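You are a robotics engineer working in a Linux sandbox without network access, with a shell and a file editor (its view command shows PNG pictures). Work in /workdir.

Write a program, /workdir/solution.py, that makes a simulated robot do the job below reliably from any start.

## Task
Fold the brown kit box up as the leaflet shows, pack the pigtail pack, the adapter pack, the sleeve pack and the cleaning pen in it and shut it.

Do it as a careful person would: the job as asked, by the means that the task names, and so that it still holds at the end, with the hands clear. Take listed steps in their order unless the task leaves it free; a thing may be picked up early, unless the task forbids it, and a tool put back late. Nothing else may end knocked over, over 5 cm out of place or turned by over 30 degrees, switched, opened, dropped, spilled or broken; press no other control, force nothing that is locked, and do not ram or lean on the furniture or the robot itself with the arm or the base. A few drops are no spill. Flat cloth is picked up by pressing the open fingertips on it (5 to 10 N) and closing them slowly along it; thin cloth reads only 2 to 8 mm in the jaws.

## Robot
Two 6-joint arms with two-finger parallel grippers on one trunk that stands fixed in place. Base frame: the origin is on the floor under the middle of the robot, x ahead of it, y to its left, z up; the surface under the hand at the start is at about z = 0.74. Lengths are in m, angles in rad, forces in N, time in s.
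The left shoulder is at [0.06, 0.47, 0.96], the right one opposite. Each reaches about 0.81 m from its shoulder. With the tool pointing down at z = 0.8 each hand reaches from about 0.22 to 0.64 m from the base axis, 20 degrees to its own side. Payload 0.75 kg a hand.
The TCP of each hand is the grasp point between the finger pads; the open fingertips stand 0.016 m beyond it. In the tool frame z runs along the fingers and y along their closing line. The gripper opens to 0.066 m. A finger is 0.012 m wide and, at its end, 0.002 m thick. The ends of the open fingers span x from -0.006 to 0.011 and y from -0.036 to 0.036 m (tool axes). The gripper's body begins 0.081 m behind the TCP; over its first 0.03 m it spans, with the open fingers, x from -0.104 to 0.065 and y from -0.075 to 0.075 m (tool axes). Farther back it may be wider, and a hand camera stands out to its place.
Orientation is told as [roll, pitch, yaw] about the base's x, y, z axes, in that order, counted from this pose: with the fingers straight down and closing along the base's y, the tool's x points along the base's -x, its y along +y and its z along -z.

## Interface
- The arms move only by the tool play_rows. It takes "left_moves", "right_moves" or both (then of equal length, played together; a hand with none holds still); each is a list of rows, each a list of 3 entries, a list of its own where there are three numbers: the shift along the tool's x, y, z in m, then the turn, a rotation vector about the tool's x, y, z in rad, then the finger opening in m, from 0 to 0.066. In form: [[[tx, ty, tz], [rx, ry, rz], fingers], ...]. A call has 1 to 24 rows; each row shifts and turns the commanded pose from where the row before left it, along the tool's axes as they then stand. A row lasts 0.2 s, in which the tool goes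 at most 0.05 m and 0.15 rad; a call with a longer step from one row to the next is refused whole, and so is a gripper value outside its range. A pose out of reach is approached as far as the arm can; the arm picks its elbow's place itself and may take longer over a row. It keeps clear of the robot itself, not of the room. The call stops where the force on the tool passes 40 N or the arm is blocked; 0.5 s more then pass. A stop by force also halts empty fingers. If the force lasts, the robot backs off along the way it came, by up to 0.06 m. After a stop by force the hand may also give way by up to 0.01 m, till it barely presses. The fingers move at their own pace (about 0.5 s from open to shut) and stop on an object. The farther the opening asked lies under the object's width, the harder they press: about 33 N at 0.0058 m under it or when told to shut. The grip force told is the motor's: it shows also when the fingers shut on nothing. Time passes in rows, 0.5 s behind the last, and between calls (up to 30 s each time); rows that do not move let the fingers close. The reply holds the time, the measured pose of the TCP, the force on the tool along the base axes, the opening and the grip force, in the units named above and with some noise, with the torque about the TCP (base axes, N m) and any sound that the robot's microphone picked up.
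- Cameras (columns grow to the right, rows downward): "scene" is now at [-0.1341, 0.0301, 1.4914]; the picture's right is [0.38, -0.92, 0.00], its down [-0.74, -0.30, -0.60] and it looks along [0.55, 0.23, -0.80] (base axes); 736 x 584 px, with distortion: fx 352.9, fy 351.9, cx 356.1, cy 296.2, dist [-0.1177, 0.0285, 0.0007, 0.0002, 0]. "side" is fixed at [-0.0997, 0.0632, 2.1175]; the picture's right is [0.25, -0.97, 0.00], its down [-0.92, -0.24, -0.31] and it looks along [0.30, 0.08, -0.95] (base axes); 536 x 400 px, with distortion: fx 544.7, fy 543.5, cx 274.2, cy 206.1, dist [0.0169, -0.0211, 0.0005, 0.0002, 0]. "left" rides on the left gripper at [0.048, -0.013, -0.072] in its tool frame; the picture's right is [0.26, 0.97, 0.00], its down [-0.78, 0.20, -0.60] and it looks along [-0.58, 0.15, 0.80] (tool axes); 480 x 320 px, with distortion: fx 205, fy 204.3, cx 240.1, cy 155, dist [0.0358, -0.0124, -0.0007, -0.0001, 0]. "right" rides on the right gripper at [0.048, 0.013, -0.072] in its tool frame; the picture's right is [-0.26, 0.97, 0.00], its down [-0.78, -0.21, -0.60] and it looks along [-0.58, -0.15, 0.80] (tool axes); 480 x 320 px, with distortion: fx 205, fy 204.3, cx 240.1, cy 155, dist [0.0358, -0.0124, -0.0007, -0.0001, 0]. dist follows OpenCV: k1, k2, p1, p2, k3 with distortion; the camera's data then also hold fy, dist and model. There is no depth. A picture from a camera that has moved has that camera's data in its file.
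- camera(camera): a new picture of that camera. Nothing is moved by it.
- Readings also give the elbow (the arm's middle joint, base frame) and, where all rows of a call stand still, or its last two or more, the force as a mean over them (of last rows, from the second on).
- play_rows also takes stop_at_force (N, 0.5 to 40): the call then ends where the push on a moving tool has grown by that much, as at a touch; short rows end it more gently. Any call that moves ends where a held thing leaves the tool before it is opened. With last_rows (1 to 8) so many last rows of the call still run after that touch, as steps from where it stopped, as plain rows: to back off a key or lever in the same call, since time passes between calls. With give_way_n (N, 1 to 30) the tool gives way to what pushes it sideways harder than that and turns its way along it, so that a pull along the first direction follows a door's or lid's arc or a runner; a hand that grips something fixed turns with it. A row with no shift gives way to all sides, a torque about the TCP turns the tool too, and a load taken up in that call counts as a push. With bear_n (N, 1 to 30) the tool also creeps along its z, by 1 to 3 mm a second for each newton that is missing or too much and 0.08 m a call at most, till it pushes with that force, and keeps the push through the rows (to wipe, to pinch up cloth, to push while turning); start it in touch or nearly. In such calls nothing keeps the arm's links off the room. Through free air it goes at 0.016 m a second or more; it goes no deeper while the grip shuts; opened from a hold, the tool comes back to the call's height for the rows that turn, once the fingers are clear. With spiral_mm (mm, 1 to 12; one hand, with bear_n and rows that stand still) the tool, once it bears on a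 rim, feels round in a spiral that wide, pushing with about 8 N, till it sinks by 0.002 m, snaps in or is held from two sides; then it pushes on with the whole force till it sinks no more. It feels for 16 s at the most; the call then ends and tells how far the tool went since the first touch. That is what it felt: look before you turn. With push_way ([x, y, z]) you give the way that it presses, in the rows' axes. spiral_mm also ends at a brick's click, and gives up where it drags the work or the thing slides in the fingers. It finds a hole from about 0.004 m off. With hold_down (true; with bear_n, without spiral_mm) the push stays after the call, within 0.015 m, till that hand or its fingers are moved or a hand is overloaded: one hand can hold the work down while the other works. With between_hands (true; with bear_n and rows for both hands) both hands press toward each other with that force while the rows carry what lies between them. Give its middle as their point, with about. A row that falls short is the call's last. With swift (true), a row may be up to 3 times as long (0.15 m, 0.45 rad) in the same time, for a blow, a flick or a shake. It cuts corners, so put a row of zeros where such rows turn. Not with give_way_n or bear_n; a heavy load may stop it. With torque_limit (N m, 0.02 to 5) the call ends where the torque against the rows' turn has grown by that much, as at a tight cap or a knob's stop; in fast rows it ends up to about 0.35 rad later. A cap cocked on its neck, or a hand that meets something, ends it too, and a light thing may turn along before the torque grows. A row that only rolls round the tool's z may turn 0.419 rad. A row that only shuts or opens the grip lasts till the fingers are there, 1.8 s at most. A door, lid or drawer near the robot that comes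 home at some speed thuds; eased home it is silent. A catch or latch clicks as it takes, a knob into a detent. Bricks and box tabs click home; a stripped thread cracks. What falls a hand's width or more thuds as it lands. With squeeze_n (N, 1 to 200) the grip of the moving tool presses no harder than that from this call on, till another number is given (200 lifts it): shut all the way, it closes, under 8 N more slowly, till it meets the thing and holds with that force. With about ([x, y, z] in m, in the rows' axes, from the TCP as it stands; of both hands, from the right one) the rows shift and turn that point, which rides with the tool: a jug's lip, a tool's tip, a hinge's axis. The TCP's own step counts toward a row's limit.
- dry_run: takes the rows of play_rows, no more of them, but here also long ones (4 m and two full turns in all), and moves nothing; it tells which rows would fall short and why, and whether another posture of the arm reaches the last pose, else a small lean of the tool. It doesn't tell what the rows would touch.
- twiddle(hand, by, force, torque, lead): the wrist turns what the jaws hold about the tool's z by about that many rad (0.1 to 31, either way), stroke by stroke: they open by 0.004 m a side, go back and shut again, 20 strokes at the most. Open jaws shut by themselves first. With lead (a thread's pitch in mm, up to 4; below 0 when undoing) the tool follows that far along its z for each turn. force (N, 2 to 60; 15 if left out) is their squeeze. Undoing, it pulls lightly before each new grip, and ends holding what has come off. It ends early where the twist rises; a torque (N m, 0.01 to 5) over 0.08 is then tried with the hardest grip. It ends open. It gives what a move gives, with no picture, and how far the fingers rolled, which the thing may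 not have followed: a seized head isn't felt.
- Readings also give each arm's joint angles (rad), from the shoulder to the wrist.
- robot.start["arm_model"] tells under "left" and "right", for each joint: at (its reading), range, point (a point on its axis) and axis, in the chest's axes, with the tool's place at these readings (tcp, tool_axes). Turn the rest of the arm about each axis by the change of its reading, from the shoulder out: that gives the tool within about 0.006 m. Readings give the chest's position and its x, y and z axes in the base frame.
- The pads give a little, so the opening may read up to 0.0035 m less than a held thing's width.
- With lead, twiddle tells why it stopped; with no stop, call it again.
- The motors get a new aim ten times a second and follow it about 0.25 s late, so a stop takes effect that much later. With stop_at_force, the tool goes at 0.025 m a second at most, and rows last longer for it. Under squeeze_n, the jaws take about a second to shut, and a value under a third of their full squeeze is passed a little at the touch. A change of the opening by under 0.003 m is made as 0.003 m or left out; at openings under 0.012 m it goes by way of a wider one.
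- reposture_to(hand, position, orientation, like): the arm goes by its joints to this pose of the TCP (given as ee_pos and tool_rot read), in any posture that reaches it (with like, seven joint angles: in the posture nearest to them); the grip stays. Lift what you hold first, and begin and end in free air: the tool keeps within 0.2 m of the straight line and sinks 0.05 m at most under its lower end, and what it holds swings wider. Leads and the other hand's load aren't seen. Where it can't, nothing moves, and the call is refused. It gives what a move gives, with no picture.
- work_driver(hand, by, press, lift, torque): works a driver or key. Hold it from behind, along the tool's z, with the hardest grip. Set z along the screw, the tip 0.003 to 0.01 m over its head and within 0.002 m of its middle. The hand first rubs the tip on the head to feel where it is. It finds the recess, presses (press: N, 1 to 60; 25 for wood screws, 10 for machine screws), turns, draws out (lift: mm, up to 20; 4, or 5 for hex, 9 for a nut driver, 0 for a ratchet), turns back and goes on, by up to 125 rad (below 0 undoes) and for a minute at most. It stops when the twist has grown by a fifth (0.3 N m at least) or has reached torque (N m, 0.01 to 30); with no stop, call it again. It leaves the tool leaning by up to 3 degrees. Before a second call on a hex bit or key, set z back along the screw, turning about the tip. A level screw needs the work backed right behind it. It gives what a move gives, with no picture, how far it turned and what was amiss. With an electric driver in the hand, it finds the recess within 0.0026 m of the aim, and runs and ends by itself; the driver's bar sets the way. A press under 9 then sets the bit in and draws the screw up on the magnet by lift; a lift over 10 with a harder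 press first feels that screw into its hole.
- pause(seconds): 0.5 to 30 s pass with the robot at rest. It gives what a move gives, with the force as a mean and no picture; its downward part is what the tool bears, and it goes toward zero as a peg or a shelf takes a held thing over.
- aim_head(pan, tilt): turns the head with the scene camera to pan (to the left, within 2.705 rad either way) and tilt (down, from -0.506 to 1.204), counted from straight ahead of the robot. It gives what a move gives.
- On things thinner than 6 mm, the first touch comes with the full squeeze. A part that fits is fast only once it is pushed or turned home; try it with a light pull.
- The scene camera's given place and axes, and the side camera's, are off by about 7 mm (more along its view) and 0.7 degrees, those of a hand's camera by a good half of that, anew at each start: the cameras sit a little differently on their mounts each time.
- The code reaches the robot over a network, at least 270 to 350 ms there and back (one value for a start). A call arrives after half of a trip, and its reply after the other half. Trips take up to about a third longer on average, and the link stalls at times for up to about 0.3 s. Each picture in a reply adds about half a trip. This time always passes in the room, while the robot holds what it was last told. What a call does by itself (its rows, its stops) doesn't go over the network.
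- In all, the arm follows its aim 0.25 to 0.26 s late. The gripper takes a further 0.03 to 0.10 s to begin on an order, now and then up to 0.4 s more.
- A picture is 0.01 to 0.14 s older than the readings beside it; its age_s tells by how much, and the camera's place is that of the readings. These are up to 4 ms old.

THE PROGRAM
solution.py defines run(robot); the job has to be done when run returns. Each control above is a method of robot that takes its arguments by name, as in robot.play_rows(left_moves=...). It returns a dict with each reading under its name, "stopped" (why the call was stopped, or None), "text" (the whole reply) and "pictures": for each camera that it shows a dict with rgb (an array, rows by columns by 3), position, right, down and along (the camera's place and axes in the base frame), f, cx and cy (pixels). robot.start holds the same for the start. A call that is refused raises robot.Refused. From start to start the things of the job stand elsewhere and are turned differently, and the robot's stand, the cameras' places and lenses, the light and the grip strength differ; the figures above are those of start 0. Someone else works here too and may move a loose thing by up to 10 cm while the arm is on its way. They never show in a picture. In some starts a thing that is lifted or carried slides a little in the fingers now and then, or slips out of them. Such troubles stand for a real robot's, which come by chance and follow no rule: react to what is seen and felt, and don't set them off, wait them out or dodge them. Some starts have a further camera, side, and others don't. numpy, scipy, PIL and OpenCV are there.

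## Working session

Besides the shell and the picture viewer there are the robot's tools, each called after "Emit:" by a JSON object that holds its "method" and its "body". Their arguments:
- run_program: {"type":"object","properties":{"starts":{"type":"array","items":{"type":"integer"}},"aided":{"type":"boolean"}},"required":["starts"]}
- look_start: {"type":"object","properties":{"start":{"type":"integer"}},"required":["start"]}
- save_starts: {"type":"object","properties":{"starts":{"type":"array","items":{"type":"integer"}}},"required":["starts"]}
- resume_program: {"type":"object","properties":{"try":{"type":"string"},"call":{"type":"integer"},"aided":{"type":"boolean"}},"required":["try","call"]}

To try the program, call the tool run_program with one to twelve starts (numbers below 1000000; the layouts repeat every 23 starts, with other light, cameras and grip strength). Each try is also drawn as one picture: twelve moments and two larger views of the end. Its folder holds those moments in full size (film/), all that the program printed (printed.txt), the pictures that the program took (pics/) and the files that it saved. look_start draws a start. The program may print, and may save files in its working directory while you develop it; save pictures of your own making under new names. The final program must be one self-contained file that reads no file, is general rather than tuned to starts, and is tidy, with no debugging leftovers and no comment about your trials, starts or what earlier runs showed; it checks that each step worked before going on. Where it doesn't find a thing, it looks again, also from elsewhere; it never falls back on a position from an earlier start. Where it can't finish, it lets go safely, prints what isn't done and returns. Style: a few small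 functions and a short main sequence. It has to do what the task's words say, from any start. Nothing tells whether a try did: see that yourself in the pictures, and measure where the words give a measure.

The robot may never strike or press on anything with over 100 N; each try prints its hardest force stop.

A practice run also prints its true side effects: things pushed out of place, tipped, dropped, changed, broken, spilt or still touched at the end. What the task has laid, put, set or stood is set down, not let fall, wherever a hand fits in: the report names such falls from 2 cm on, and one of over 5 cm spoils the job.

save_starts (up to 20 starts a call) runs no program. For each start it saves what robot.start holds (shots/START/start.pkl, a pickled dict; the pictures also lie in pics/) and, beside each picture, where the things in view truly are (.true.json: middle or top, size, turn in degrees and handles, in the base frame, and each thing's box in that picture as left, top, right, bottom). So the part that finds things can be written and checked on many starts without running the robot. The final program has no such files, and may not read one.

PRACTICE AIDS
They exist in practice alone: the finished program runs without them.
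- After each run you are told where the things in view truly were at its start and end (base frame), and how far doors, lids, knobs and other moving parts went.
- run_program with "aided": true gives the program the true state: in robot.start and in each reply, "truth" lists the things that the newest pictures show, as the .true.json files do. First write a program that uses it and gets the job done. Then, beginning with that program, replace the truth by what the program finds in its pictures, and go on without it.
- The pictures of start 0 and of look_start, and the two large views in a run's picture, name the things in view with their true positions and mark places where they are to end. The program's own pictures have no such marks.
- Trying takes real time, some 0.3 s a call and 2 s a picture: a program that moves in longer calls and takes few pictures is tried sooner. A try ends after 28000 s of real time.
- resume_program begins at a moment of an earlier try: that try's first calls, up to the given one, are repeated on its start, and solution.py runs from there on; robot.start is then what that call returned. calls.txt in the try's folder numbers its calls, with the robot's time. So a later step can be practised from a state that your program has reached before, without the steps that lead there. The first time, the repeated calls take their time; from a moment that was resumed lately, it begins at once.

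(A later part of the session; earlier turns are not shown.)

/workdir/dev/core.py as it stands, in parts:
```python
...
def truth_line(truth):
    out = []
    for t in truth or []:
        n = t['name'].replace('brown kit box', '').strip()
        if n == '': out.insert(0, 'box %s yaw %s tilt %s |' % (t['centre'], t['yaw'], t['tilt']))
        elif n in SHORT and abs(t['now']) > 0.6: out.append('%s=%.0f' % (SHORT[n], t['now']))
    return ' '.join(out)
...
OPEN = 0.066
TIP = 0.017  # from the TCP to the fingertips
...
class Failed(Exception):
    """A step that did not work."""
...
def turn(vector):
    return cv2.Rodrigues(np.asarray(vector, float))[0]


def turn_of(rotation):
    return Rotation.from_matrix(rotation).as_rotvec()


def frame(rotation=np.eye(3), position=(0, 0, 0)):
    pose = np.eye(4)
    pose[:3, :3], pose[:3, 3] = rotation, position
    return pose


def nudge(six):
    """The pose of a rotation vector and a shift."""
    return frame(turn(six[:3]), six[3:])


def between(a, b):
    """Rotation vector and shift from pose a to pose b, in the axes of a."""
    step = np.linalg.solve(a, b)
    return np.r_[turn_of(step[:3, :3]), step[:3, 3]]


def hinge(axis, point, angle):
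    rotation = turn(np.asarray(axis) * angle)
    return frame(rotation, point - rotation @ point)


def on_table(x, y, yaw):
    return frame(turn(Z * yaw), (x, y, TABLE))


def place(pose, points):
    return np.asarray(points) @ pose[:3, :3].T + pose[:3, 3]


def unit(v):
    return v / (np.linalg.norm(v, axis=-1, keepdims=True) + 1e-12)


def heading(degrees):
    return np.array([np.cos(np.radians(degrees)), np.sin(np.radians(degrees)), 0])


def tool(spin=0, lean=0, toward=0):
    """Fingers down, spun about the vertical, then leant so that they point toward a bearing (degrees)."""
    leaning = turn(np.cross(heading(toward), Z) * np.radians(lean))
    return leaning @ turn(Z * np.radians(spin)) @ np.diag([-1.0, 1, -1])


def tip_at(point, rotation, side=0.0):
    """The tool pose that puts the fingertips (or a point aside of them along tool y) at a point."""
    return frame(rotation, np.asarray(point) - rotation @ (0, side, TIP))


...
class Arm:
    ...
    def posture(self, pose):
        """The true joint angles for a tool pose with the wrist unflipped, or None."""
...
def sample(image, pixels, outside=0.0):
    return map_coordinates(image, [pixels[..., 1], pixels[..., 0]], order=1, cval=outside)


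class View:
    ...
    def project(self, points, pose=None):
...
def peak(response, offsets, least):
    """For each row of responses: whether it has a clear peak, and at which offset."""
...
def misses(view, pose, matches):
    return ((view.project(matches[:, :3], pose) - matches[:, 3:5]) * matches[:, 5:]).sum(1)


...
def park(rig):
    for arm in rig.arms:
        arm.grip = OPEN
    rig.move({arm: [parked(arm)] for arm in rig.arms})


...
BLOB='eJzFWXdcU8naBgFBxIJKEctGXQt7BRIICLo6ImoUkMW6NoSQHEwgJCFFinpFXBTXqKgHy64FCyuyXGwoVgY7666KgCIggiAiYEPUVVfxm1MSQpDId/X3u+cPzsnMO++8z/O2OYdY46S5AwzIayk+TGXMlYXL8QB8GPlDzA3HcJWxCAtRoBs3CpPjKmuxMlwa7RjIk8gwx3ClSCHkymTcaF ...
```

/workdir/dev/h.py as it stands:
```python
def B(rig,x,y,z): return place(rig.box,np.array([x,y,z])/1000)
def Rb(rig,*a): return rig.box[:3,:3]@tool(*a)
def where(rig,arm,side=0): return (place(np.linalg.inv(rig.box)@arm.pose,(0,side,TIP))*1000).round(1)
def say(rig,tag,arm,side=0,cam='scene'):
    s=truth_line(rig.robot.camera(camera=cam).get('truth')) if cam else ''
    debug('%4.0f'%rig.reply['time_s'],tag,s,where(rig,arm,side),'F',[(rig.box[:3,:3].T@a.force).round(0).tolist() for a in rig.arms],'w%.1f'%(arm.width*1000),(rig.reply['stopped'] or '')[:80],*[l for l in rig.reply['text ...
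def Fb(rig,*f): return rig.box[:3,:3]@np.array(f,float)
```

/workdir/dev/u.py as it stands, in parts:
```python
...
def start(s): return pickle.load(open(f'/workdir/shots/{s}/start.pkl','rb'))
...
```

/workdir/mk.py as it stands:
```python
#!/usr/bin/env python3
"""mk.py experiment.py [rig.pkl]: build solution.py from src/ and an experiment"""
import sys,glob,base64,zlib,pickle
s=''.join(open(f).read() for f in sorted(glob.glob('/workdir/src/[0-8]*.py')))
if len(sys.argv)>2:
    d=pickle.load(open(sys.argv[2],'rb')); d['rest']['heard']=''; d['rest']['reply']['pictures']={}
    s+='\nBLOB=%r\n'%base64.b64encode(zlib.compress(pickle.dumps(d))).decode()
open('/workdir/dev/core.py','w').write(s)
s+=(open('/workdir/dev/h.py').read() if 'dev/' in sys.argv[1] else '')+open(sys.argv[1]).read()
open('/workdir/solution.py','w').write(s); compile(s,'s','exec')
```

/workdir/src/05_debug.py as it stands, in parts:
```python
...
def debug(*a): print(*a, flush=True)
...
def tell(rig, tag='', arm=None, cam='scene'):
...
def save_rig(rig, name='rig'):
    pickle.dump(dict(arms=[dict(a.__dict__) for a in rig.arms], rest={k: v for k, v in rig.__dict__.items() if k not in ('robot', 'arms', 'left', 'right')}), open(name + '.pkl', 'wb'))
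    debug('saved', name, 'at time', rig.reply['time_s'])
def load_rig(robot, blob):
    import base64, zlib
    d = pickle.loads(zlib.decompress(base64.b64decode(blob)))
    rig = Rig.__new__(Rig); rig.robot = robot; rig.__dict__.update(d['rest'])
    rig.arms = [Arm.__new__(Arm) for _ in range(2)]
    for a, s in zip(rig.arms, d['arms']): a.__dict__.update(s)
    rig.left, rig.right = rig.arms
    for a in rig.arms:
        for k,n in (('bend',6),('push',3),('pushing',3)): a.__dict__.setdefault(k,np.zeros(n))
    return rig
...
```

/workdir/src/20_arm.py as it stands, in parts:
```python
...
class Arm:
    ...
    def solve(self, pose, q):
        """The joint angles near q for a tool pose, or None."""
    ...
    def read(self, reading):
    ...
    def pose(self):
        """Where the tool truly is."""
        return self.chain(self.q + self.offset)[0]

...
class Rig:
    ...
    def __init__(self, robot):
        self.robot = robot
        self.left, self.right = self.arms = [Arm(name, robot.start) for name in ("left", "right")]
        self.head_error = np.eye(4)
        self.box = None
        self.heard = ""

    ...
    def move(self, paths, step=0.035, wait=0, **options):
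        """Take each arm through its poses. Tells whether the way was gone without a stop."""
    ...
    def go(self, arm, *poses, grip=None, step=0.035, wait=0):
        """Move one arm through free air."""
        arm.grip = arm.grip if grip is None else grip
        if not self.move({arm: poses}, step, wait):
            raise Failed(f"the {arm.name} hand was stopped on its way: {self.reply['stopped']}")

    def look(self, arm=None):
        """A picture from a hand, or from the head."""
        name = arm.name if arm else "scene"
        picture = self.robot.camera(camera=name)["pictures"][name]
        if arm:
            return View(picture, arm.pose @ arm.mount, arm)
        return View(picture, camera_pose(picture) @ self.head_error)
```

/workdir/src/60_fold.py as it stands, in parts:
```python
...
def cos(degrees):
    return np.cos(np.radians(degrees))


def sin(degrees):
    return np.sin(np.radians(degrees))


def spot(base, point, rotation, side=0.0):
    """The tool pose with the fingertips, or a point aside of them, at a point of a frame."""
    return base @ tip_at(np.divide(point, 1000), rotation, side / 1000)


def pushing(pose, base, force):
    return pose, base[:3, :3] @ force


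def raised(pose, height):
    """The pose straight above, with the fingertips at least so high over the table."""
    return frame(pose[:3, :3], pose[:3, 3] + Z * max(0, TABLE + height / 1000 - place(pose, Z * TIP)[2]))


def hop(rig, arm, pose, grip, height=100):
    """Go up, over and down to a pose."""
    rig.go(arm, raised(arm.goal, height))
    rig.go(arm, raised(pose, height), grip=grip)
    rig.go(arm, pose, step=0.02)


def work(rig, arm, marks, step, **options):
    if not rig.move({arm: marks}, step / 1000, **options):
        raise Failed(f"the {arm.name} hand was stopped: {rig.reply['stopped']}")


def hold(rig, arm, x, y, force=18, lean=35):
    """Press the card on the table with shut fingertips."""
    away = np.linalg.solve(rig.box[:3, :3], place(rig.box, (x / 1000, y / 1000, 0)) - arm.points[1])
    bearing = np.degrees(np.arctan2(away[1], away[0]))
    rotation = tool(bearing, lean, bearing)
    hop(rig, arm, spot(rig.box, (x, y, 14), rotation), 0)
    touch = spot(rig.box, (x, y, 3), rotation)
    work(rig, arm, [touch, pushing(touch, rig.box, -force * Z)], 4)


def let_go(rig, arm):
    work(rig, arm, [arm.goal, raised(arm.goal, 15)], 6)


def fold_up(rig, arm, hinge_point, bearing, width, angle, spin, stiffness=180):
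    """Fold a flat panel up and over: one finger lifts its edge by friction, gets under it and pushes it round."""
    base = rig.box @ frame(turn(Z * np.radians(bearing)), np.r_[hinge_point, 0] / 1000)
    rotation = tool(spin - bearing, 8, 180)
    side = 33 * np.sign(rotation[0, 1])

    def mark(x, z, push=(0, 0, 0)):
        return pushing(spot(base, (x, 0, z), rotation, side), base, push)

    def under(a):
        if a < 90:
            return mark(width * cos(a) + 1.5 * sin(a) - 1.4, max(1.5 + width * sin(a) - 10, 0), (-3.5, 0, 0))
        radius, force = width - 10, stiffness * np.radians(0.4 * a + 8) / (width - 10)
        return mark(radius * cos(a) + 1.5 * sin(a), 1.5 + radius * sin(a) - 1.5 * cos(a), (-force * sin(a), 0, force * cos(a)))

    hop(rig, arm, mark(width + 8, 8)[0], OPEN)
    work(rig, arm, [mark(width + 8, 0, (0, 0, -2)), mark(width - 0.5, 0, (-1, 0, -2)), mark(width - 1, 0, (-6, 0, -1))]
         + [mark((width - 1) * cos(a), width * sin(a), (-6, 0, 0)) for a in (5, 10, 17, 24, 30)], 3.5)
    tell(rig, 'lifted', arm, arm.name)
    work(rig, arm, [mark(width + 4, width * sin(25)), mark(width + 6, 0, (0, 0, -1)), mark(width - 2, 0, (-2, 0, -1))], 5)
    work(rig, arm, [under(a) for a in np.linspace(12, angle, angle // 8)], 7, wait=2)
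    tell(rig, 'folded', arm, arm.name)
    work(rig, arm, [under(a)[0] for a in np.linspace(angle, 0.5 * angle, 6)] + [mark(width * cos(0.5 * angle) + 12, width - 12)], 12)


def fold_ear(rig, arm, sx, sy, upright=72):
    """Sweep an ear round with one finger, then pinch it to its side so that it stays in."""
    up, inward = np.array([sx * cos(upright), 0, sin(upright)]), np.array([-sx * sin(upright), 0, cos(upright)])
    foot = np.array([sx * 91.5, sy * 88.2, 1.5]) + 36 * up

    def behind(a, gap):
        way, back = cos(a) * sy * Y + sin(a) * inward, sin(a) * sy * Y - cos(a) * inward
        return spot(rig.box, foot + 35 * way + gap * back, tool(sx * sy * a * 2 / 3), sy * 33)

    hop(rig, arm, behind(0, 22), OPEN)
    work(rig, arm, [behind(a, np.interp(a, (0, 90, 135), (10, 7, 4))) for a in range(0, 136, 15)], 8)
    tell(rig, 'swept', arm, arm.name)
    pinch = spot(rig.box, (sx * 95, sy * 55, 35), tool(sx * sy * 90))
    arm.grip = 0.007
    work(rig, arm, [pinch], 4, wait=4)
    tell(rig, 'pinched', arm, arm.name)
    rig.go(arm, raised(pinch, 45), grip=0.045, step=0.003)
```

Emit:
{"method": "resume_program", "body": {"try": "007_start7", "call": 29, "aided": true}}

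```text
start 7: the program crashed; ended at 123 s after 42 calls; force stops 1, the hardest at 46 N; side effects: none; picture: runs/022_start7/film.png
truly, at the start (base frame, m): brown kit box middle [0.398, 0.134, 0.741], turned 4.0 degrees; pigtail pack middle [0.546, -0.128, 0.75], turned 83.0 degrees; brown kit box inside top [0.398, 0.136, 0.743], turned 4.0 degrees; adapter pack middle [0.391, -0.226, 0.751], turned 18.0 degrees; sleeve pack middle [0.463, -0.126, 0.749], turned 102.0 degrees; cleaning pen middle [0.318, -0.105, 0.749], turned -67.0 degrees; brown kit box left side middle [0.28, 0.125, 0.741], turned to 0.0 degrees (shut 90.0, open 0.0); brown kit box inner wall middle [0.411, -0.043, 0.741], turned to -0.0 degrees (shut 90.0, open 0.0); brown kit box left back ear middle [0.271, 0.242, 0.741], turned to 0.0 degrees (shut 90.0, open 0.0); brown kit box back wall middle [0.389, 0.252, 0.741], turned to -0.0 degrees (shut 90.0, open 0.0); brown kit box left front ear middle [0.289, 0.008, 0.741], turned to -0.0 degrees (shut 90.0, open 0.0); brown kit box wall top middle [0.409, -0.013, 0.741], turned to -0.0 degrees (shut 90.0, open 0.0); brown kit box front wall middle [0.407, 0.016, 0.741], turned to -0.0 degrees (shut 90.0, open 0.0); brown kit box right side middle [0.515, 0.143, 0.741], turned to 0.0 degrees (shut 90.0, open 0.0); brown kit box right back ear middle [0.506, 0.261, 0.741], turned to 0.0 degrees (shut 90.0, open 0.0); brown kit box left lid wing middle [0.272, 0.36, 0.741], turned to 0.0 degrees (shut 90.0, open 0.0)
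truly, at the end (base frame, m): brown kit box middle [0.394, 0.129, 0.742], turned 5.0 degrees; pigtail pack middle [0.546, -0.128, 0.75], turned 83.0 degrees; brown kit box inside top [0.394, 0.131, 0.743], turned 5.0 degrees; adapter pack middle [0.391, -0.226, 0.751], turned 18.0 degrees; sleeve pack middle [0.463, -0.126, 0.749], turned 102.0 degrees; cleaning pen middle [0.318, -0.105, 0.749], turned -67.0 degrees; brown kit box left side middle [0.277, 0.118, 0.742], turned to 0.0 degrees (shut 90.0, open 0.0); brown kit box front wall middle [0.405, 0.011, 0.742], turned to 0.0 degrees (shut 90.0, open 0.0); brown kit box wall top middle [0.408, -0.018, 0.742], turned to -0.0 degrees (shut 90.0, open 0.0); brown kit box inner wall middle [0.411, -0.048, 0.742], turned to -0.0 degrees (shut 90.0, open 0.0); brown kit box left front ear middle [0.288, 0.001, 0.742], turned to 0.0 degrees (shut 90.0, open 0.0); brown kit box left back ear middle [0.266, 0.235, 0.742], turned to 0.0 degrees (shut 90.0, open 0.0); brown kit box right side middle [0.512, 0.14, 0.742], turned to 0.2 degrees (shut 90.0, open 0.0); brown kit box right front ear middle [0.523, 0.023, 0.742], turned to 0.0 degrees (shut 90.0, open 0.0); brown kit box back wall middle [0.383, 0.247, 0.741], turned to -0.0 degrees (shut 90.0, open 0.0); brown kit box right back ear middle [0.501, 0.257, 0.742], turned to 0.0 degrees (shut 90.0, open 0.0)
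truly, parts that move: brown kit box left side turns from 90 (shut) to 0 (open) degrees: 0 at the start, 0 to 0 on the way, 0 at the end; brown kit box inner wall turns from 90 (shut) to 0 (open) degrees: -0 at the start, -0 to -0 on the way, -0 at the end; brown kit box left back ear turns from 90 (shut) to 0 (open) degrees: 0 at the start, 0 to 0 on the way, 0 at the end; brown kit box back wall turns from 90 (shut) to 0 (open) degrees: -0 at the start, -0 to -0 on the way, -0 at the end; brown kit box left front ear turns from 90 (shut) to 0 (open) degrees: -0 at the start, -0 to -0 on the way, 0 at the end; brown kit box wall top turns from 90 (shut) to 0 (open) degrees: -0 at the start, -0 to -0 on the way, -0 at the end; brown kit box front wall turns from 90 (shut) to 0 (open) degrees: -0 at the start, -0 to 0.1 on the way, 0 at the end; brown kit box right side turns from 90 (shut) to 0 (open) degrees: 0 at the start, 0 to 9.1 on the way, 0.2 at the end
0 90 2 4 [61.4 -1.8  8.5] [61.6 -1.5  1.8] [50.9 -0.7  1.9] [50.6 -0.6  4.7] [49.4 -0.4  9.6] box [0.395, 0.131, 0.741] yaw 5.0 tilt 0 | Rs=9
0 90 4 4 [64.   0.8  7.6] [65.   1.1  1.7] [50.1 -1.3  1.3] [50.2 -2.1  4.7] [49.1 -2.1  8.9] box [0.394, 0.131, 0.741] yaw 5.0 tilt 0 | Rs=8
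0 -90 2 4 [64.5  1.   7.4] [65.1  0.9  1.9] [49.2 -1.8  1.4] [49.2 -2.3  3.4] [48.6 -2.1  8.3] box [0.394, 0.131, 0.741] yaw 5.0 tilt 0 | Rs=8
0 -90 4 4 [62.6  2.3  3.8] [64.8  1.3  1.8] [49.2 -1.6  1.4] [49.  -1.9  2.8] [48.4 -1.8  7.3] box [0.393, 0.13, 0.741] yaw 5.0 tilt 0 | Rs=6
Traceback (most recent call last):
  File "solution.py", line 674, in run
    hop(rig,L,mark(width+10,8)[0],OPEN,40); a=w()
    ~~~^^^^^^^^^^^^^^^^^^^^^^^^^^^^^^^^^^^
  File "solution.py", line 588, in hop
    rig.go(arm, raised(pose, height), grip=grip)
    ~~~~~~^^^^^^^^^^^^^^^^^^^^^^^^^^^^^^^^^^^^^^
  File "solution.py", line 290, in go
    raise Failed(f"the {arm.name} hand was stopped on its way: {self.reply['stopped']}")
<run_path>.Failed: the left hand was stopped on its way: stopped in row 24 (right hand): the force on the tool passed its limit at 46 N (the readings are from after the stop); the commanded pose is now the measured one
```

```bash
cd /workdir && cat > src/45_box.py <<'E'


# ---------------------------------------------------------------- the box as it is folded

def both(half):
    return half + [(-x, y) for x, y in half[::-1]]


def flat_panels():
    """Each panel's parent, a point of its hinge, the bearing in which it lies from there and its corners, in mm."""
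    panels = {
        "floor": (None, (0, 0), 0, both([(91.5, -91.5), (91.5, 91.5)])),
        "front wall": ("floor", (0, -91.5), -90, both([(91.5, -144.5), (91.5, -91.5)])),
        "wall top": ("front wall", (0, -144.5), -90, both([(87, -151.4), (88, -144.5)])),
        "inner wall": ("wall top", (0, -151.4), -90, both([(87, -201.5), (87, -151.4)])),
        "back wall": ("floor", (0, 91.6), 90, both([(91.5, 91.5), (91.5, 144.5)])),
        "lid": ("back wall", (0, 144.5), 90, both([(87.3, 144.5), (87.3, 318.3)])),
        "flap": ("lid", (0, 318.3), 90, both([(84, 318.3), (72, 362.5)]))}
    ear = np.array([(94.5, 88), (143, 88), (143, 127), (133, 147), (94.5, 147)])
    wing = np.array([(87.3, 150), (98, 154), (108, 162), (118, 175), (130.5, 200), (130.5, 295), (87.3, 308)])
    for name, s in (("near", -1), ("far", 1)):
        corners = np.array([(91.5, -88), (144.7, -88), (144.7, 88), (91.5, 88)])
        panels[name + " side"] = ("floor", (91.5 * s, 0), 90 - 90 * s, corners * (s, 1))
        panels[name + " front ear"] = (name + " side", (118 * s, -88.2), -90, ear * (s, -1))
        panels[name + " back ear"] = (name + " side", (118 * s, 88.2), 90, ear * (s, 1))
        panels[name + " wing"] = ("lid", (87.3 * s, 245), 90 - 90 * s, wing * (s, 1))
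    return panels


def slab(corners):
    """A panel's corners on both faces, and pairs of points along its rims, each a small step apart."""
    rim = [(a + s * unit(b - a), a + (s + 1) * unit(b - a)) for a, b in zip(np.array(corners), np.roll(corners, -1, 0))
           for s in np.arange(3, np.linalg.norm(b - a) - 2.5, 4)]
    return [np.vstack([np.insert(np.array(points, float), 2, z, axis=-1) for z in (0, 3)]) / 1000 for points in (corners, rim)]


PANELS = flat_panels()
SLABS = {name: slab(panel[3]) for name, panel in PANELS.items()}


def panel_poses(box, folds):
    """Where each panel is, given the folds' angles in degrees."""
    poses = {None: box}
    for name, (parent, point, bearing, _) in PANELS.items():
        poses[name] = poses[parent] @ hinge(heading(bearing - 90), np.r_[point, 1.5] / 1000, np.radians(folds.get(name, 0)))
    return poses


def draw_box(view, box, folds):
    """The pixels that the box covers."""
    mask, poses = np.zeros(view.brown.shape, np.uint8), panel_poses(box, folds)
    for name, (corners, _) in SLABS.items():
        cv2.fillConvexPoly(mask, cv2.convexHull((16 * view.project(place(poses[name], corners))).astype(np.int32)), 1, shift=4)
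    return mask.astype(np.float32)


def match_outline(view, box, folds, reach):
    """For each panel, the points of it on the box's outline, where they truly show, and the outline's normals there."""
    mask, poses, offsets, matches = draw_box(view, box, folds), panel_poses(box, folds), np.arange(-reach, reach + 0.1, 0.5), {}
    for name, (corners, rim) in SLABS.items():
        pixels, ahead = view.project(place(poses[name], rim)).transpose(1, 0, 2)
        across = unit(ahead - pixels)[:, ::-1] * (1, -1)
        hull = view.project(place(poses[name], corners))
        across *= np.sign(((pixels - hull.mean(0)) * across).sum(1, keepdims=True))
        outermost = ((hull - pixels[:, None]) * across[:, None]).sum(2).max(1) < 0.1
        free = outermost & (sample(mask, pixels + 2.5 * across, 1) + sample(mask, pixels + 5 * across, 1) == 0)
        line, side = pixels[:, None] + offsets[:, None] * across[:, None], 1.5 * across[:, None]
        step = sample(view.brown, line - side) - sample(view.brown, line + side)
        step[sample(view.hidden, line - side, 1) + sample(view.hidden, line + side, 1) > 0] = 0
        clear, offset = peak(step, offsets, 0.06)
        matches[name] = np.c_[rim[:, 0], pixels + offset[:, None] * across, across][free & clear]
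    return matches


def fit_box(views, box, folds, loose, reaches=(10, 6, 3, 2)):
    """Fit the box's place and the loose folds to its outline; also tells how many points of the outline fit."""
    def unpack(x):
        return box @ frame(turn(Z * x[2]), (x[0], x[1], 0)), {**folds, **{n: folds.get(n, 0) + a for n, a in zip(loose, x[3:])}}

    def residuals(x):
        poses = panel_poses(*unpack(x))
        return np.concatenate([misses(view, np.linalg.solve(poses[name], view.pose), found)
                               for view, match in zip(views, matches) for name, found in match.items() if len(found)] + [x / spread])

    spread = np.r_[0.02, 0.02, 0.1, [10] * len(loose)]
    x = np.zeros(len(spread))
    for reach in reaches:
        matches = [match_outline(view, *unpack(x), reach) for view in views]
        fit = least_squares(residuals, x, x_scale=spread, loss="soft_l1" if reach > 5 else "cauchy", f_scale=max(reach / 6, 0.5))
        x = fit.x
    return *unpack(x), int((np.abs(fit.fun[:-len(x)]) < 1).sum())


def locate(rig, *loose):
    """Look where the box is."""
    view = rig.look()
    rig.box, rig.folds, count = fit_box([view], rig.box, rig.folds, loose)
    debug("located", rig.box[:3, 3], np.degrees(turn_of(rig.box[:3, :3])[2]).round(1), {n: round(rig.folds[n]) for n in loose}, count)
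    tell(rig, 'truth')
E
python3 - <<'E'
s=open('/workdir/src/60_fold.py').read()
old=s[s.index("def hold(rig"):s.index("def let_go")]
new='''def hold(rig, arm, x, y, force=22, lean=None):
    """Press the card on the table with shut fingertips, the hand leaning toward its own side."""
    rotation = tool(0, 35, 90) if arm is rig.right else tool(0, 25, -90)
    hop(rig, arm, spot(rig.box, (x, y, 16), rotation), 0)
    press(rig, arm, spot(rig.box, (x, y, 6), rotation), force)


def press(rig, arm, pose, force):
    work(rig, arm, [(pose, arm.push), (pose, -force * Z)], 4)


def slide(rig, arms, target):
    """Drag the box under fingertips that press on it."""
    poses = {arm: arm.goal for arm in arms}
    tips = {arm: place(np.linalg.solve(rig.box, arm.pose), Z * TIP) for arm in arms}
    way = between(rig.box, target)
    count = 2 + int(max(np.linalg.norm(place(target, tips[a]) - place(rig.box, tips[a])) for a in arms) / 0.008)
    marks = {}
    for arm in arms:
        shifts = [place(rig.box @ nudge(way * k / count), tips[arm]) - place(rig.box, tips[arm]) for k in range(count + 1)]
        drag = 1.5 * unit(shifts[-1] - shifts[-2])
        marks[arm] = [(frame(poses[arm][:3, :3], poses[arm][:3, 3] + shift), drag - 5 * Z) for shift in shifts]
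        press(rig, arm, poses[arm], 5)
    if not rig.move(marks, wait=2):
        raise Failed("the box could not be slid")
    debug('slid', [(place(np.linalg.solve(target, a.pose), Z * TIP) - tips[a]) * 1000 for a in arms])
    rig.box = target


'''
s=s.replace(old,new)
old=s[s.index("def fold_up"):s.index("def fold_ear")]
new='''def fold_up(rig, arm, name, width, angle, spin, along=0, stiffness=180):
    """Fold a flat panel up and over: one finger lifts its edge by friction, gets under it and pushes it round."""
    _, hinge_point, bearing, _ = PANELS[name]
    base = rig.box @ frame(turn(Z * np.radians(bearing)), np.r_[hinge_point, 0] / 1000)
    rotation = tool(spin - bearing, 8, 180)
    side = 33 * np.sign(rotation[0, 1])

    def mark(x, z, push=(0, 0, 0)):
        return pushing(spot(base, (x, along, z), rotation, side), base, push)

    def under(a):
        if a < 90:
            return mark(width * cos(a) + 1.5 * sin(a) - 1.4, max(1.5 + width * sin(a) - 10, 0), (-3.5, 0, 0))
        radius, force = width - 10, stiffness * np.radians(0.4 * a + 8) / (width - 10)
        return mark(radius * cos(a) + 1.5 * sin(a), 1.5 + radius * sin(a) - 1.5 * cos(a), (-force * sin(a), 0, force * cos(a)))

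    hop(rig, arm, mark(width + 9, 8)[0], OPEN)
    work(rig, arm, [mark(width + 9, 0, (0, 0, -3))], 3)
    work(rig, arm, [mark(width - 1, 0, (-1, 0, -3)), mark(width - 1, 0, (-4, 0, -2))], 3, wait=1)
    felt = 1000 * place(np.linalg.solve(base, arm.pose), (0, side / 1000, TIP))
    debug('felt', felt - (width, along, 0))
    base = base @ frame(position=((felt[0] - width) / 1000, 0, 0))
    work(rig, arm, [mark((width - 1) * cos(a), width * sin(a), (-4.5, 0, 0)) for a in (0, 5, 10, 17, 24, 30)]
         + [mark(width + 3, width * sin(22)), mark(width + 5, 0, (0, 0, -1))], 4.5)
    tell(rig, 'lifted', arm, arm.name)
    work(rig, arm, [under(a) for a in np.linspace(0, angle, angle // 8)], 7, wait=2)
    tell(rig, 'folded', arm, arm.name)
    work(rig, arm, [under(a)[0] for a in np.linspace(angle, 0.5 * angle, 6)] + [mark(width * cos(0.5 * angle) + 12, width - 12)], 12)
    rig.folds[name] = 0.57 * (angle - 11)


'''
s=s.replace(old,new)
s=s.replace('''    rig.go(arm, raised(pinch, 45), grip=0.045, step=0.003)
''','''    rig.go(arm, raised(pinch, 45), grip=0.045, step=0.003)
    rig.folds[("near" if sx < 0 else "far") + (" front ear" if sy < 0 else " back ear")] = 90
''')
s=s.replace('''def hop(rig, arm, pose, grip, height=100):
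    """Go up, over and down to a pose."""
    rig.go(arm, raised(arm.goal, height))
    rig.go(arm, raised(pose, height), grip=grip)
    rig.go(arm, pose, step=0.02)
''','''def hop(rig, arm, pose, grip, height=85):
    """Go up, over and down to a pose."""
    rig.go(arm, raised(arm.goal, height))
    rig.go(arm, raised(pose, height), raised(pose, height - 30), raised(pose, 30), pose, grip=grip)
''')
open('/workdir/src/60_fold.py','w').write(s)
s=open('/workdir/src/20_arm.py').read()
s=s.replace("        self.box = None\n","        self.box, self.folds = None, {}\n")
open('/workdir/src/20_arm.py','w').write(s)
s=open('/workdir/src/05_debug.py').read()
s=s.replace("rig.robot = robot; rig.__dict__","rig.robot = robot; rig.folds = {}; rig.__dict__")
open('/workdir/src/05_debug.py','w').write(s)
E
cat > dev/e12.py <<'E'
def run(robot):
    rig=load_rig(robot,BLOB); L,R=rig.arms
    locate(rig)
    hold(rig,R,40,-70,3); hold(rig,L,60,120,3)
    slide(rig,[L,R],on_table(.355,.21,0))
    let_go(rig,L); let_go(rig,R); rig.go(L,raised(L.goal,100)); rig.go(R,raised(R.goal,100)); park(rig)
    locate(rig)
    hold(rig,R,0,-55)
    fold_up(rig,L,'far side',53.2,132,90,20)
    rig.go(L,raised(L.goal,85))
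    slide(rig,[R],rig.box@frame(position=(.04,0,0))); press(rig,R,R.goal,22)
    fold_up(rig,L,'near side',53.2,132,90,-20)
    rig.go(L,raised(L.goal,85))
    slide(rig,[R],rig.box@frame(position=(-.035,0,0)))
    let_go(rig,R); rig.go(R,raised(R.goal,100)); park(rig)
    locate(rig,'near side','far side')
    save_rig(rig,'sides')
    hold(rig,R,0,-178,14)
    for sy in (-1,1):
        for sx in (-1,1):
            fold_ear(rig,L,sx,sy)
    rig.go(L,raised(L.goal,100)); let_go(rig,R); rig.go(R,raised(R.goal,100)); park(rig); locate(rig,'near side','far side')
    save_rig(rig,'ears')
E
./mk.py dev/e12.py dev/rig7.pkl
```

```text
(no output)
```

Emit:
{"method": "resume_program", "body": {"try": "007_start7", "call": 29, "aided": true}}

```text
start 7: the program crashed; ended at 70 s after 10 calls; force stops 0; side effects: kit box is still touched; kit box back is still touched; picture: runs/023_start7/film.png
truly, at the start (base frame, m): brown kit box middle [0.398, 0.134, 0.741], turned 4.0 degrees; pigtail pack middle [0.546, -0.128, 0.75], turned 83.0 degrees; brown kit box inside top [0.398, 0.136, 0.743], turned 4.0 degrees; adapter pack middle [0.391, -0.226, 0.751], turned 18.0 degrees; sleeve pack middle [0.463, -0.126, 0.749], turned 102.0 degrees; cleaning pen middle [0.318, -0.105, 0.749], turned -67.0 degrees; brown kit box left side middle [0.28, 0.125, 0.741], turned to 0.0 degrees (shut 90.0, open 0.0); brown kit box inner wall middle [0.411, -0.043, 0.741], turned to -0.0 degrees (shut 90.0, open 0.0); brown kit box left back ear middle [0.271, 0.242, 0.741], turned to 0.0 degrees (shut 90.0, open 0.0); brown kit box back wall middle [0.389, 0.252, 0.741], turned to -0.0 degrees (shut 90.0, open 0.0); brown kit box left front ear middle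 [0.289, 0.008, 0.741], turned to -0.0 degrees (shut 90.0, open 0.0); brown kit box wall top middle [0.409, -0.013, 0.741], turned to -0.0 degrees (shut 90.0, open 0.0); brown kit box front wall middle [0.407, 0.016, 0.741], turned to -0.0 degrees (shut 90.0, open 0.0); brown kit box right side middle [0.515, 0.143, 0.741], turned to 0.0 degrees (shut 90.0, open 0.0); brown kit box right back ear middle [0.506, 0.261, 0.741], turned to 0.0 degrees (shut 90.0, open 0.0); brown kit box left lid wing middle [0.272, 0.36, 0.741], turned to 0.0 degrees (shut 90.0, open 0.0)
truly, at the end (base frame, m): brown kit box middle [0.398, 0.134, 0.741], turned 4.0 degrees; pigtail pack middle [0.546, -0.128, 0.75], turned 83.0 degrees; brown kit box inside top [0.397, 0.136, 0.743], turned 4.0 degrees; adapter pack middle [0.391, -0.226, 0.751], turned 18.0 degrees; sleeve pack middle [0.463, -0.126, 0.749], turned 102.0 degrees; cleaning pen middle [0.318, -0.105, 0.749], turned -67.0 degrees; brown kit box front wall middle [0.407, 0.016, 0.742], turned to -0.0 degrees (shut 90.0, open 0.0); brown kit box back wall middle [0.389, 0.252, 0.741], turned to -0.0 degrees (shut 90.0, open 0.0); brown kit box right back ear middle [0.506, 0.26, 0.741], turned to 0.0 degrees (shut 90.0, open 0.0); brown kit box wall top middle [0.409, -0.014, 0.742], turned to -0.0 degrees (shut 90.0, open 0.0); brown kit box right front ear middle [0.524, 0.026, 0.741], turned to 0.0 degrees (shut 90.0, open 0.0); brown kit box inner wall middle [0.411, -0.043, 0.742], turned to -0.0 degrees (shut 90.0, open 0.0); brown kit box right side middle [0.515, 0.143, 0.741], turned to 0.0 degrees (shut 90.0, open 0.0); brown kit box right lid wing middle [0.487, 0.377, 0.741], turned to 0.0 degrees (shut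 90.0, open 0.0); brown kit box lid middle [0.38, 0.365, 0.741], turned to 0.0 degrees (shut 90.0, open 0.0); brown kit box left front ear middle [0.289, 0.008, 0.742], turned to -0.0 degrees (shut 90.0, open 0.0)
truly, parts that move: brown kit box left side turns from 90 (shut) to 0 (open) degrees: 0 at the start, 0 to 0 on the way, -0 at the end; brown kit box inner wall turns from 90 (shut) to 0 (open) degrees: -0 at the start, -0 to -0 on the way, -0 at the end; brown kit box left back ear turns from 90 (shut) to 0 (open) degrees: 0 at the start, 0 to 0 on the way, -0 at the end; brown kit box back wall turns from 90 (shut) to 0 (open) degrees: -0 at the start, -0 to -0 on the way, -0 at the end; brown kit box left front ear turns from 90 (shut) to 0 (open) degrees: -0 at the start, -0 to -0 on the way, -0 at the end; brown kit box wall top turns from 90 (shut) to 0 (open) degrees: -0 at the start, -0 to -0 on the way, -0 at the end; brown kit box front wall turns from 90 (shut) to 0 (open) degrees: -0 at the start, -0 to -0 on the way, -0 at the end; brown kit box right side turns from 90 (shut) to 0 (open) degrees: 0 at the start, 0 to 0 on the way, 0 at the end
located [0.4043 0.1337 0.74  ] 4.8 {} 367
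   53 truth box [0.398, 0.134, 0.741] yaw 4.0 tilt 0 | 
Traceback (most recent call last):
  File "solution.py", line 790, in run
    slide(rig,[L,R],on_table(.355,.21,0))
    ~~~~~^^^^^^^^^^^^^^^^^^^^^^^^^^^^^^^^
  File "solution.py", line 718, in slide
    if not rig.move(marks, wait=2):
           ~~~~~~~~^^^^^^^^^^^^^^^
  File "solution.py", line 273, in move
    plans = {arm: arm.plan(marks, step) for arm, marks in paths.items()}
                  ~~~~~~~~^^^^^^^^^^^^^
  File "solution.py", line 223, in plan
    raise Failed(f"the {self.name} hand does not reach {end[:3, 3].round(3)}")
<run_path>.Failed: the right hand does not reach [0.421 0.097 0.76 ]
```

```bash
cd /workdir/dev && cat > reach.py <<'E'
from u import *
from core import *
class Rb: start=start(7)
rig=load_rig(None,BLOB); L,R=rig.arms
print(R.limits, R.points[:3], R.offset, L.offset)
def ymax(arm,x,z,rot):
    s=1 if arm is R else -1
    lo,hi=-.3,.5
    for _ in range(9):
        m=(lo+hi)/2
        if arm.posture(tip_at((x,s*m,z),rot)) is not None: lo=m
        else: hi=m
    q=arm.posture(tip_at((x,s*lo,z),rot))
    return round(s*lo,3), q
for rot in [(0,0,0),(0,20,90),(0,35,90),(0,45,90),(-15,35,75),(-30,35,60),(-30,40,60),(-15,45,75),(-30,50,60),(60,45,60)]:
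    print(rot,[[ymax(R,x,z,tool(*rot))[0] for x in (.3,.355,.395,.45)] for z in (.745,.825)], ymax(R,.355,.745,tool(*rot))[1])
E
python3 reach.py
```

```text
[[-3.0543  3.0543]
 [-1.8151  1.2217]
 [ 0.0349  3.1067]
 [-3.0543  3.0543]
 [-1.8326  2.1991]
 [-3.0543  3.0543]] [[ 0.0599 -0.4702  0.912 ]
 [ 0.0599 -0.4702  0.96  ]
 [ 0.1538 -0.3859  1.2386]] [ 0.0273 -0.0033  0.0091 -0.0563 -0.0562  0.0772] [-0.028  -0.0104  0.0032  0.0782 -0.0163  0.033 ]
(0, 0, 0) [[0.073, 0.045, 0.02, -0.022], [0.078, 0.05, 0.025, -0.016]] [1.0507 1.1759 0.5917 0.0007 1.3744 1.0499]
(0, 20, 90) [[0.144, 0.116, 0.091, 0.048], [0.153, 0.125, 0.1, 0.059]] [1.0475 1.1728 0.6429 0.2015 1.0301 0.9685]
(0, 35, 90) [[0.186, 0.158, 0.131, 0.088], [0.203, 0.175, 0.15, 0.108]] [1.0407 1.1782 0.7226 0.4417 0.7478 0.7887]
(0, 45, 90) [[0.205, 0.175, 0.148, 0.103], [0.23, 0.202, 0.177, 0.134]] [1.0304 1.1752 0.8159 0.7411 0.5704 0.5124]
(-15, 35, 75) [[0.195, 0.17, 0.148, 0.111], [0.211, 0.188, 0.167, 0.13]] [1.1028 1.1738 0.7318 0.1979 0.6448 1.2415]
(-30, 35, 60) [[0.192, 0.172, 0.153, 0.12], [0.209, 0.189, 0.17, 0.139]] [ 1.1596  1.1731  0.7334 -0.1081  0.6301  1.7498]
(-30, 40, 60) [[0.203, 0.184, 0.166, 0.133], [0.223, 0.205, 0.186, 0.155]] [ 1.1711  1.1779  0.7642 -0.1617  0.5107  1.8066]
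(-15, 45, 75) [[0.216, 0.192, 0.17, 0.133], [0.239, 0.217, 0.195, 0.161]] [1.1097 1.1783 0.8096 0.3673 0.4028 1.0881]
(-30, 50, 60) [[0.219, 0.2, 0.094, 0.15], [0.247, 0.228, 0.211, 0.183]] [ 1.1876  1.1775  0.8629 -0.4333  0.2563  2.0815]
(60, 45, 60) [[0.213, 0.192, 0.175, 0.142], [0.236, 0.217, 0.2, 0.17]] [ 1.1794  1.1715  0.8235 -0.2554  0.3777  0.3313]
```

```bash
cd /workdir && sed -i 's/rotation = tool(0, 35, 90) if arm is rig.right/rotation = tool(-10, 38, 80) if arm is rig.right/' src/60_fold.py && sed -i 's/hold(rig,R,40,-70,3)/hold(rig,R,30,-80,3)/; s/on_table(.355,.21,0)/on_table(.355,.195,0)/; s/hold(rig,R,0,-55)/hold(rig,R,0,-72)/' dev/e12.py && ./mk.py dev/e12.py dev/rig7.pkl
```

```text
(no output)
```

Emit:
{"method": "resume_program", "body": {"try": "007_start7", "call": 29, "aided": true}}

```text
start 7: the program ran to its end; ended at 246 s after 90 calls; force stops 0; side effects: none; picture: runs/024_start7/film.png
truly, at the start (base frame, m): brown kit box middle [0.398, 0.134, 0.741], turned 4.0 degrees; pigtail pack middle [0.546, -0.128, 0.75], turned 83.0 degrees; brown kit box inside top [0.398, 0.136, 0.743], turned 4.0 degrees; adapter pack middle [0.391, -0.226, 0.751], turned 18.0 degrees; sleeve pack middle [0.463, -0.126, 0.749], turned 102.0 degrees; cleaning pen middle [0.318, -0.105, 0.749], turned -67.0 degrees; brown kit box left side middle [0.28, 0.125, 0.741], turned to 0.0 degrees (shut 90.0, open 0.0); brown kit box inner wall middle [0.411, -0.043, 0.741], turned to -0.0 degrees (shut 90.0, open 0.0); brown kit box left back ear middle [0.271, 0.242, 0.741], turned to 0.0 degrees (shut 90.0, open 0.0); brown kit box back wall middle [0.389, 0.252, 0.741], turned to -0.0 degrees (shut 90.0, open 0.0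); brown kit box left front ear middle [0.289, 0.008, 0.741], turned to -0.0 degrees (shut 90.0, open 0.0); brown kit box wall top middle [0.409, -0.013, 0.741], turned to -0.0 degrees (shut 90.0, open 0.0); brown kit box front wall middle [0.407, 0.016, 0.741], turned to -0.0 degrees (shut 90.0, open 0.0); brown kit box right side middle [0.515, 0.143, 0.741], turned to 0.0 degrees (shut 90.0, open 0.0); brown kit box right back ear middle [0.506, 0.261, 0.741], turned to 0.0 degrees (shut 90.0, open 0.0); brown kit box left lid wing middle [0.272, 0.36, 0.741], turned to 0.0 degrees (shut 90.0, open 0.0)
truly, at the end (base frame, m): brown kit box middle [0.345, 0.192, 0.742], turned 4.0 degrees; pigtail pack middle [0.546, -0.128, 0.75], turned 83.0 degrees; brown kit box inside top [0.345, 0.194, 0.743], turned 4.0 degrees; adapter pack middle [0.391, -0.226, 0.751], turned 18.0 degrees; sleeve pack middle [0.463, -0.126, 0.749], turned 102.0 degrees; cleaning pen middle [0.318, -0.105, 0.749], turned -67.0 degrees; brown kit box left lid wing middle [0.22, 0.418, 0.742], turned to 0.0 degrees (shut 90.0, open 0.0); brown kit box left back ear middle [0.219, 0.3, 0.742], turned to 0.2 degrees (shut 90.0, open 0.0); brown kit box lid middle [0.328, 0.423, 0.741], turned to 0.0 degrees (shut 90.0, open 0.0); brown kit box back wall middle [0.336, 0.31, 0.741], turned to 0.0 degrees (shut 90.0, open 0.0); brown kit box lid flap middle [0.319, 0.531, 0.741], turned to 0.0 degrees (shut 90.0, open 0.0); brown kit box left side middle [0.228, 0.183, 0.742], turned to 0.0 degrees (shut 90.0, open 0.0); brown kit box right lid wing middle [0.435, 0.434, 0.742], turned to 0.0 degrees (shut 90.0, open 0.0); brown kit box right back ear middle [0.454, 0.318, 0.742], turned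 to 0.0 degrees (shut 90.0, open 0.0); brown kit box right side middle [0.463, 0.201, 0.742], turned to 0.0 degrees (shut 90.0, open 0.0); brown kit box left front ear middle [0.237, 0.066, 0.742], turned to 0.0 degrees (shut 90.0, open 0.0)
truly, parts that move: brown kit box left side turns from 90 (shut) to 0 (open) degrees: 0 at the start, 0 to 0 on the way, 0 at the end; brown kit box inner wall turns from 90 (shut) to 0 (open) degrees: -0 at the start, -0 to -0 on the way, 0 at the end; brown kit box left back ear turns from 90 (shut) to 0 (open) degrees: 0 at the start, 0 to 0.2 on the way, 0.2 at the end; brown kit box back wall turns from 90 (shut) to 0 (open) degrees: -0 at the start, -0 to -0 on the way, 0 at the end; brown kit box left front ear turns from 90 (shut) to 0 (open) degrees: -0 at the start, -0 to 0.1 on the way, 0 at the end; brown kit box wall top turns from 90 (shut) to 0 (open) degrees: -0 at the start, -0 to -0 on the way, -0 at the end; brown kit box front wall turns from 90 (shut) to 0 (open) degrees: -0 at the start, -0 to -0 on the way, -0 at the end; brown kit box right side turns from 90 (shut) to 0 (open) degrees: 0 at the start, 0 to 0 on the way, 0 at the end
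located [0.4043 0.1337 0.74  ] 4.8 {} 367
   53 truth box [0.398, 0.134, 0.741] yaw 4.0 tilt 0 | 
slid [array([-0.1561, -1.1885, -0.2014]), array([ 1.9713, -2.8292,  0.0604])]
located [0.3623 0.1877 0.74  ] 2.2 {} 320
   84 truth box [0.357, 0.189, 0.742] yaw 2.0 tilt 0 | 
felt [-3.1756  1.7072  1.6713]
  108 lifted box [0.351, 0.187, 0.741] yaw 4.0 tilt 0 |  tip [112.7  19.9   6.3] goal [113.8  20.    4.6] F [-10.   6.   9.] w 65.0 
  116 folded box [0.348, 0.187, 0.741] yaw 5.0 tilt 0 |  tip [14.9 16.5 33.5] goal [27.9 20.  39.2] F [ 7. -7. -4.] w 65.8 
slid [array([ 6.2295, -0.0506,  0.111 ])]
felt [-12.4832  -0.8506   3.2042]
  140 lifted box [0.365, 0.193, 0.741] yaw 8.0 tilt 0 |  tip [-105.    19.6    7.6] goal [-104.5   20.     4.6] F [-2.  4. 15.] w 65.8 
  148 folded box [0.365, 0.193, 0.741] yaw 8.0 tilt 0 |  tip [-12.4  24.9  37.2] goal [-18.5  20.   39.2] F [-4.  3.  3.] w 65.8 
slid [array([-7.825 ,  5.2239,  0.0903])]
located [0.3518 0.191  0.74  ] 4.7 {'near side': 38, 'far side': 83} 282
  165 truth box [0.345, 0.192, 0.742] yaw 4.0 tilt 0 | 
saved sides at time 165.1
  184 swept box [0.345, 0.192, 0.742] yaw 4.0 tilt 0 |  tip [-108.8  -65.7   42.4] goal [-109.4  -66.3   44.3] F [ 4. -7. -4.] w 65.8 
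  187 pinched box [0.345, 0.192, 0.742] yaw 4.0 tilt 0 |  tip [-95.2 -53.7  33.5] goal [-95. -55.  35.] F [ 0. -1.  2.] w 6.0 
  199 swept box [0.345, 0.192, 0.742] yaw 4.0 tilt 0 |  tip [108.8 -67.4  42.8] goal [109.4 -66.3  44.3] F [-6.  7.  3.] w 66.0 
  202 pinched box [0.345, 0.192, 0.742] yaw 4.0 tilt 0 |  tip [ 94.9 -55.3  33.4] goal [ 95. -55.  35.] F [ 9. -8. -4.] w 6.2 
  215 swept box [0.345, 0.192, 0.742] yaw 4.0 tilt 0 |  tip [-109.2   64.2   42.8] goal [-109.4   66.3   44.3] F [-0. -0.  3.] w 66.0 
  218 pinched box [0.345, 0.192, 0.742] yaw 4.0 tilt 0 |  tip [-94.1  53.3  33.4] goal [-95.  55.  35.] F [-2.  1.  2.] w 6.8 
  230 swept box [0.345, 0.192, 0.742] yaw 4.0 tilt 0 |  tip [107.4  63.3  42.5] goal [109.4  66.3  44.3] F [-6.  5.  1.] w 65.8 
  233 pinched box [0.345, 0.192, 0.742] yaw 4.0 tilt 0 |  tip [92.7 53.2 32.3] goal [95. 55. 35.] F [ 0. -0.  3.] w 7.5 
located [0.3517 0.1908 0.74  ] 4.6 {'near side': 32, 'far side': 82} 231
  245 truth box [0.345, 0.192, 0.742] yaw 4.0 tilt 0 | 
saved ears at time 244.8
```

```bash
cd /workdir && cat > dev/e13.py <<'E'
def ang(rig,cam='left'): return truth_line(rig.robot.camera(camera=cam).get('truth')).replace('tilt 0','')
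def run(robot):
    rig=load_rig(robot,BLOB); L,R=rig.arms
    # one-handed: near side
    width=53.2
    base = rig.box @ frame(turn(Z * np.pi), (-.0915,0,0))
    def inner(lean,push,half=33): return pushing(spot(base,(-4,0,4.5),tool(-90,lean,180),half),base,push)
    debug(tool(-90,0,180)[0,1])
    def inner(lean,push,half=33): return pushing(spot(base,(-4,0,4.5),tool(-90,lean,180),-half),base,push)
    def w(): return [(place(np.linalg.inv(base)@L.pose,(0,s*L.width/2,TIP))*1000).round(1) for s in (-1,1)]
    hop(rig,L,raised(inner(3,(0,0,0))[0],15),OPEN)
    work(rig,L,[inner(3,(0,0,0)),inner(3,(0,0,-14))],3,wait=1); debug('down',w(),L.force,ang(rig))
    L.grip=0.0
    work(rig,L,[inner(3,(0,0,-14),29)],1,wait=5,squeeze_n=7); debug('squeezed',w(),L.width,ang(rig))
    for lean in (0,-4,-8,-12,-16,-22,-28):
        work(rig,L,[inner(lean,(0,0,-14),L.width*500)],4); debug(lean,w(),L.width,ang(rig))
    L.grip=OPEN
    work(rig,L,[(L.goal,L.push)],4,wait=3,squeeze_n=200); rig.go(L,raised(L.goal,80)); debug('after',ang(rig,'scene'))
    locate(rig,'near side')
    # two-handed in line: far side
    hold(rig,R,-50,-40,22)
    base = rig.box @ frame(position=(.0915,-.04,0))
    rotation = tool(90, 8, 180); side=-33
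    def mark(x, z, push=(0, 0, 0)): return pushing(spot(base, (x, 0, z), rotation, side), base, push)
    def w(): return (place(np.linalg.inv(base)@L.pose,(0,side/1000,TIP))*1000).round(1)
    force=7
    hop(rig,L,mark(width+10,8)[0],OPEN)
    work(rig,L,[mark(width+10,0,(0,0,-3))],3)
    work(rig,L,[mark(width-.5,0,(-1,0,-3)),mark(width-1,0,(-force,0,-3))],3,wait=1); debug('edge',w(),ang(rig))
    for a in (0,5,10,15,20,25,30):
        work(rig,L,[mark((width - 1) * cos(a), width * sin(a), (-force, 0, 0))],3); debug(a,w(),ang(rig))
E
./mk.py dev/e13.py dev/rig7.pkl
```

```text
(no output)
```

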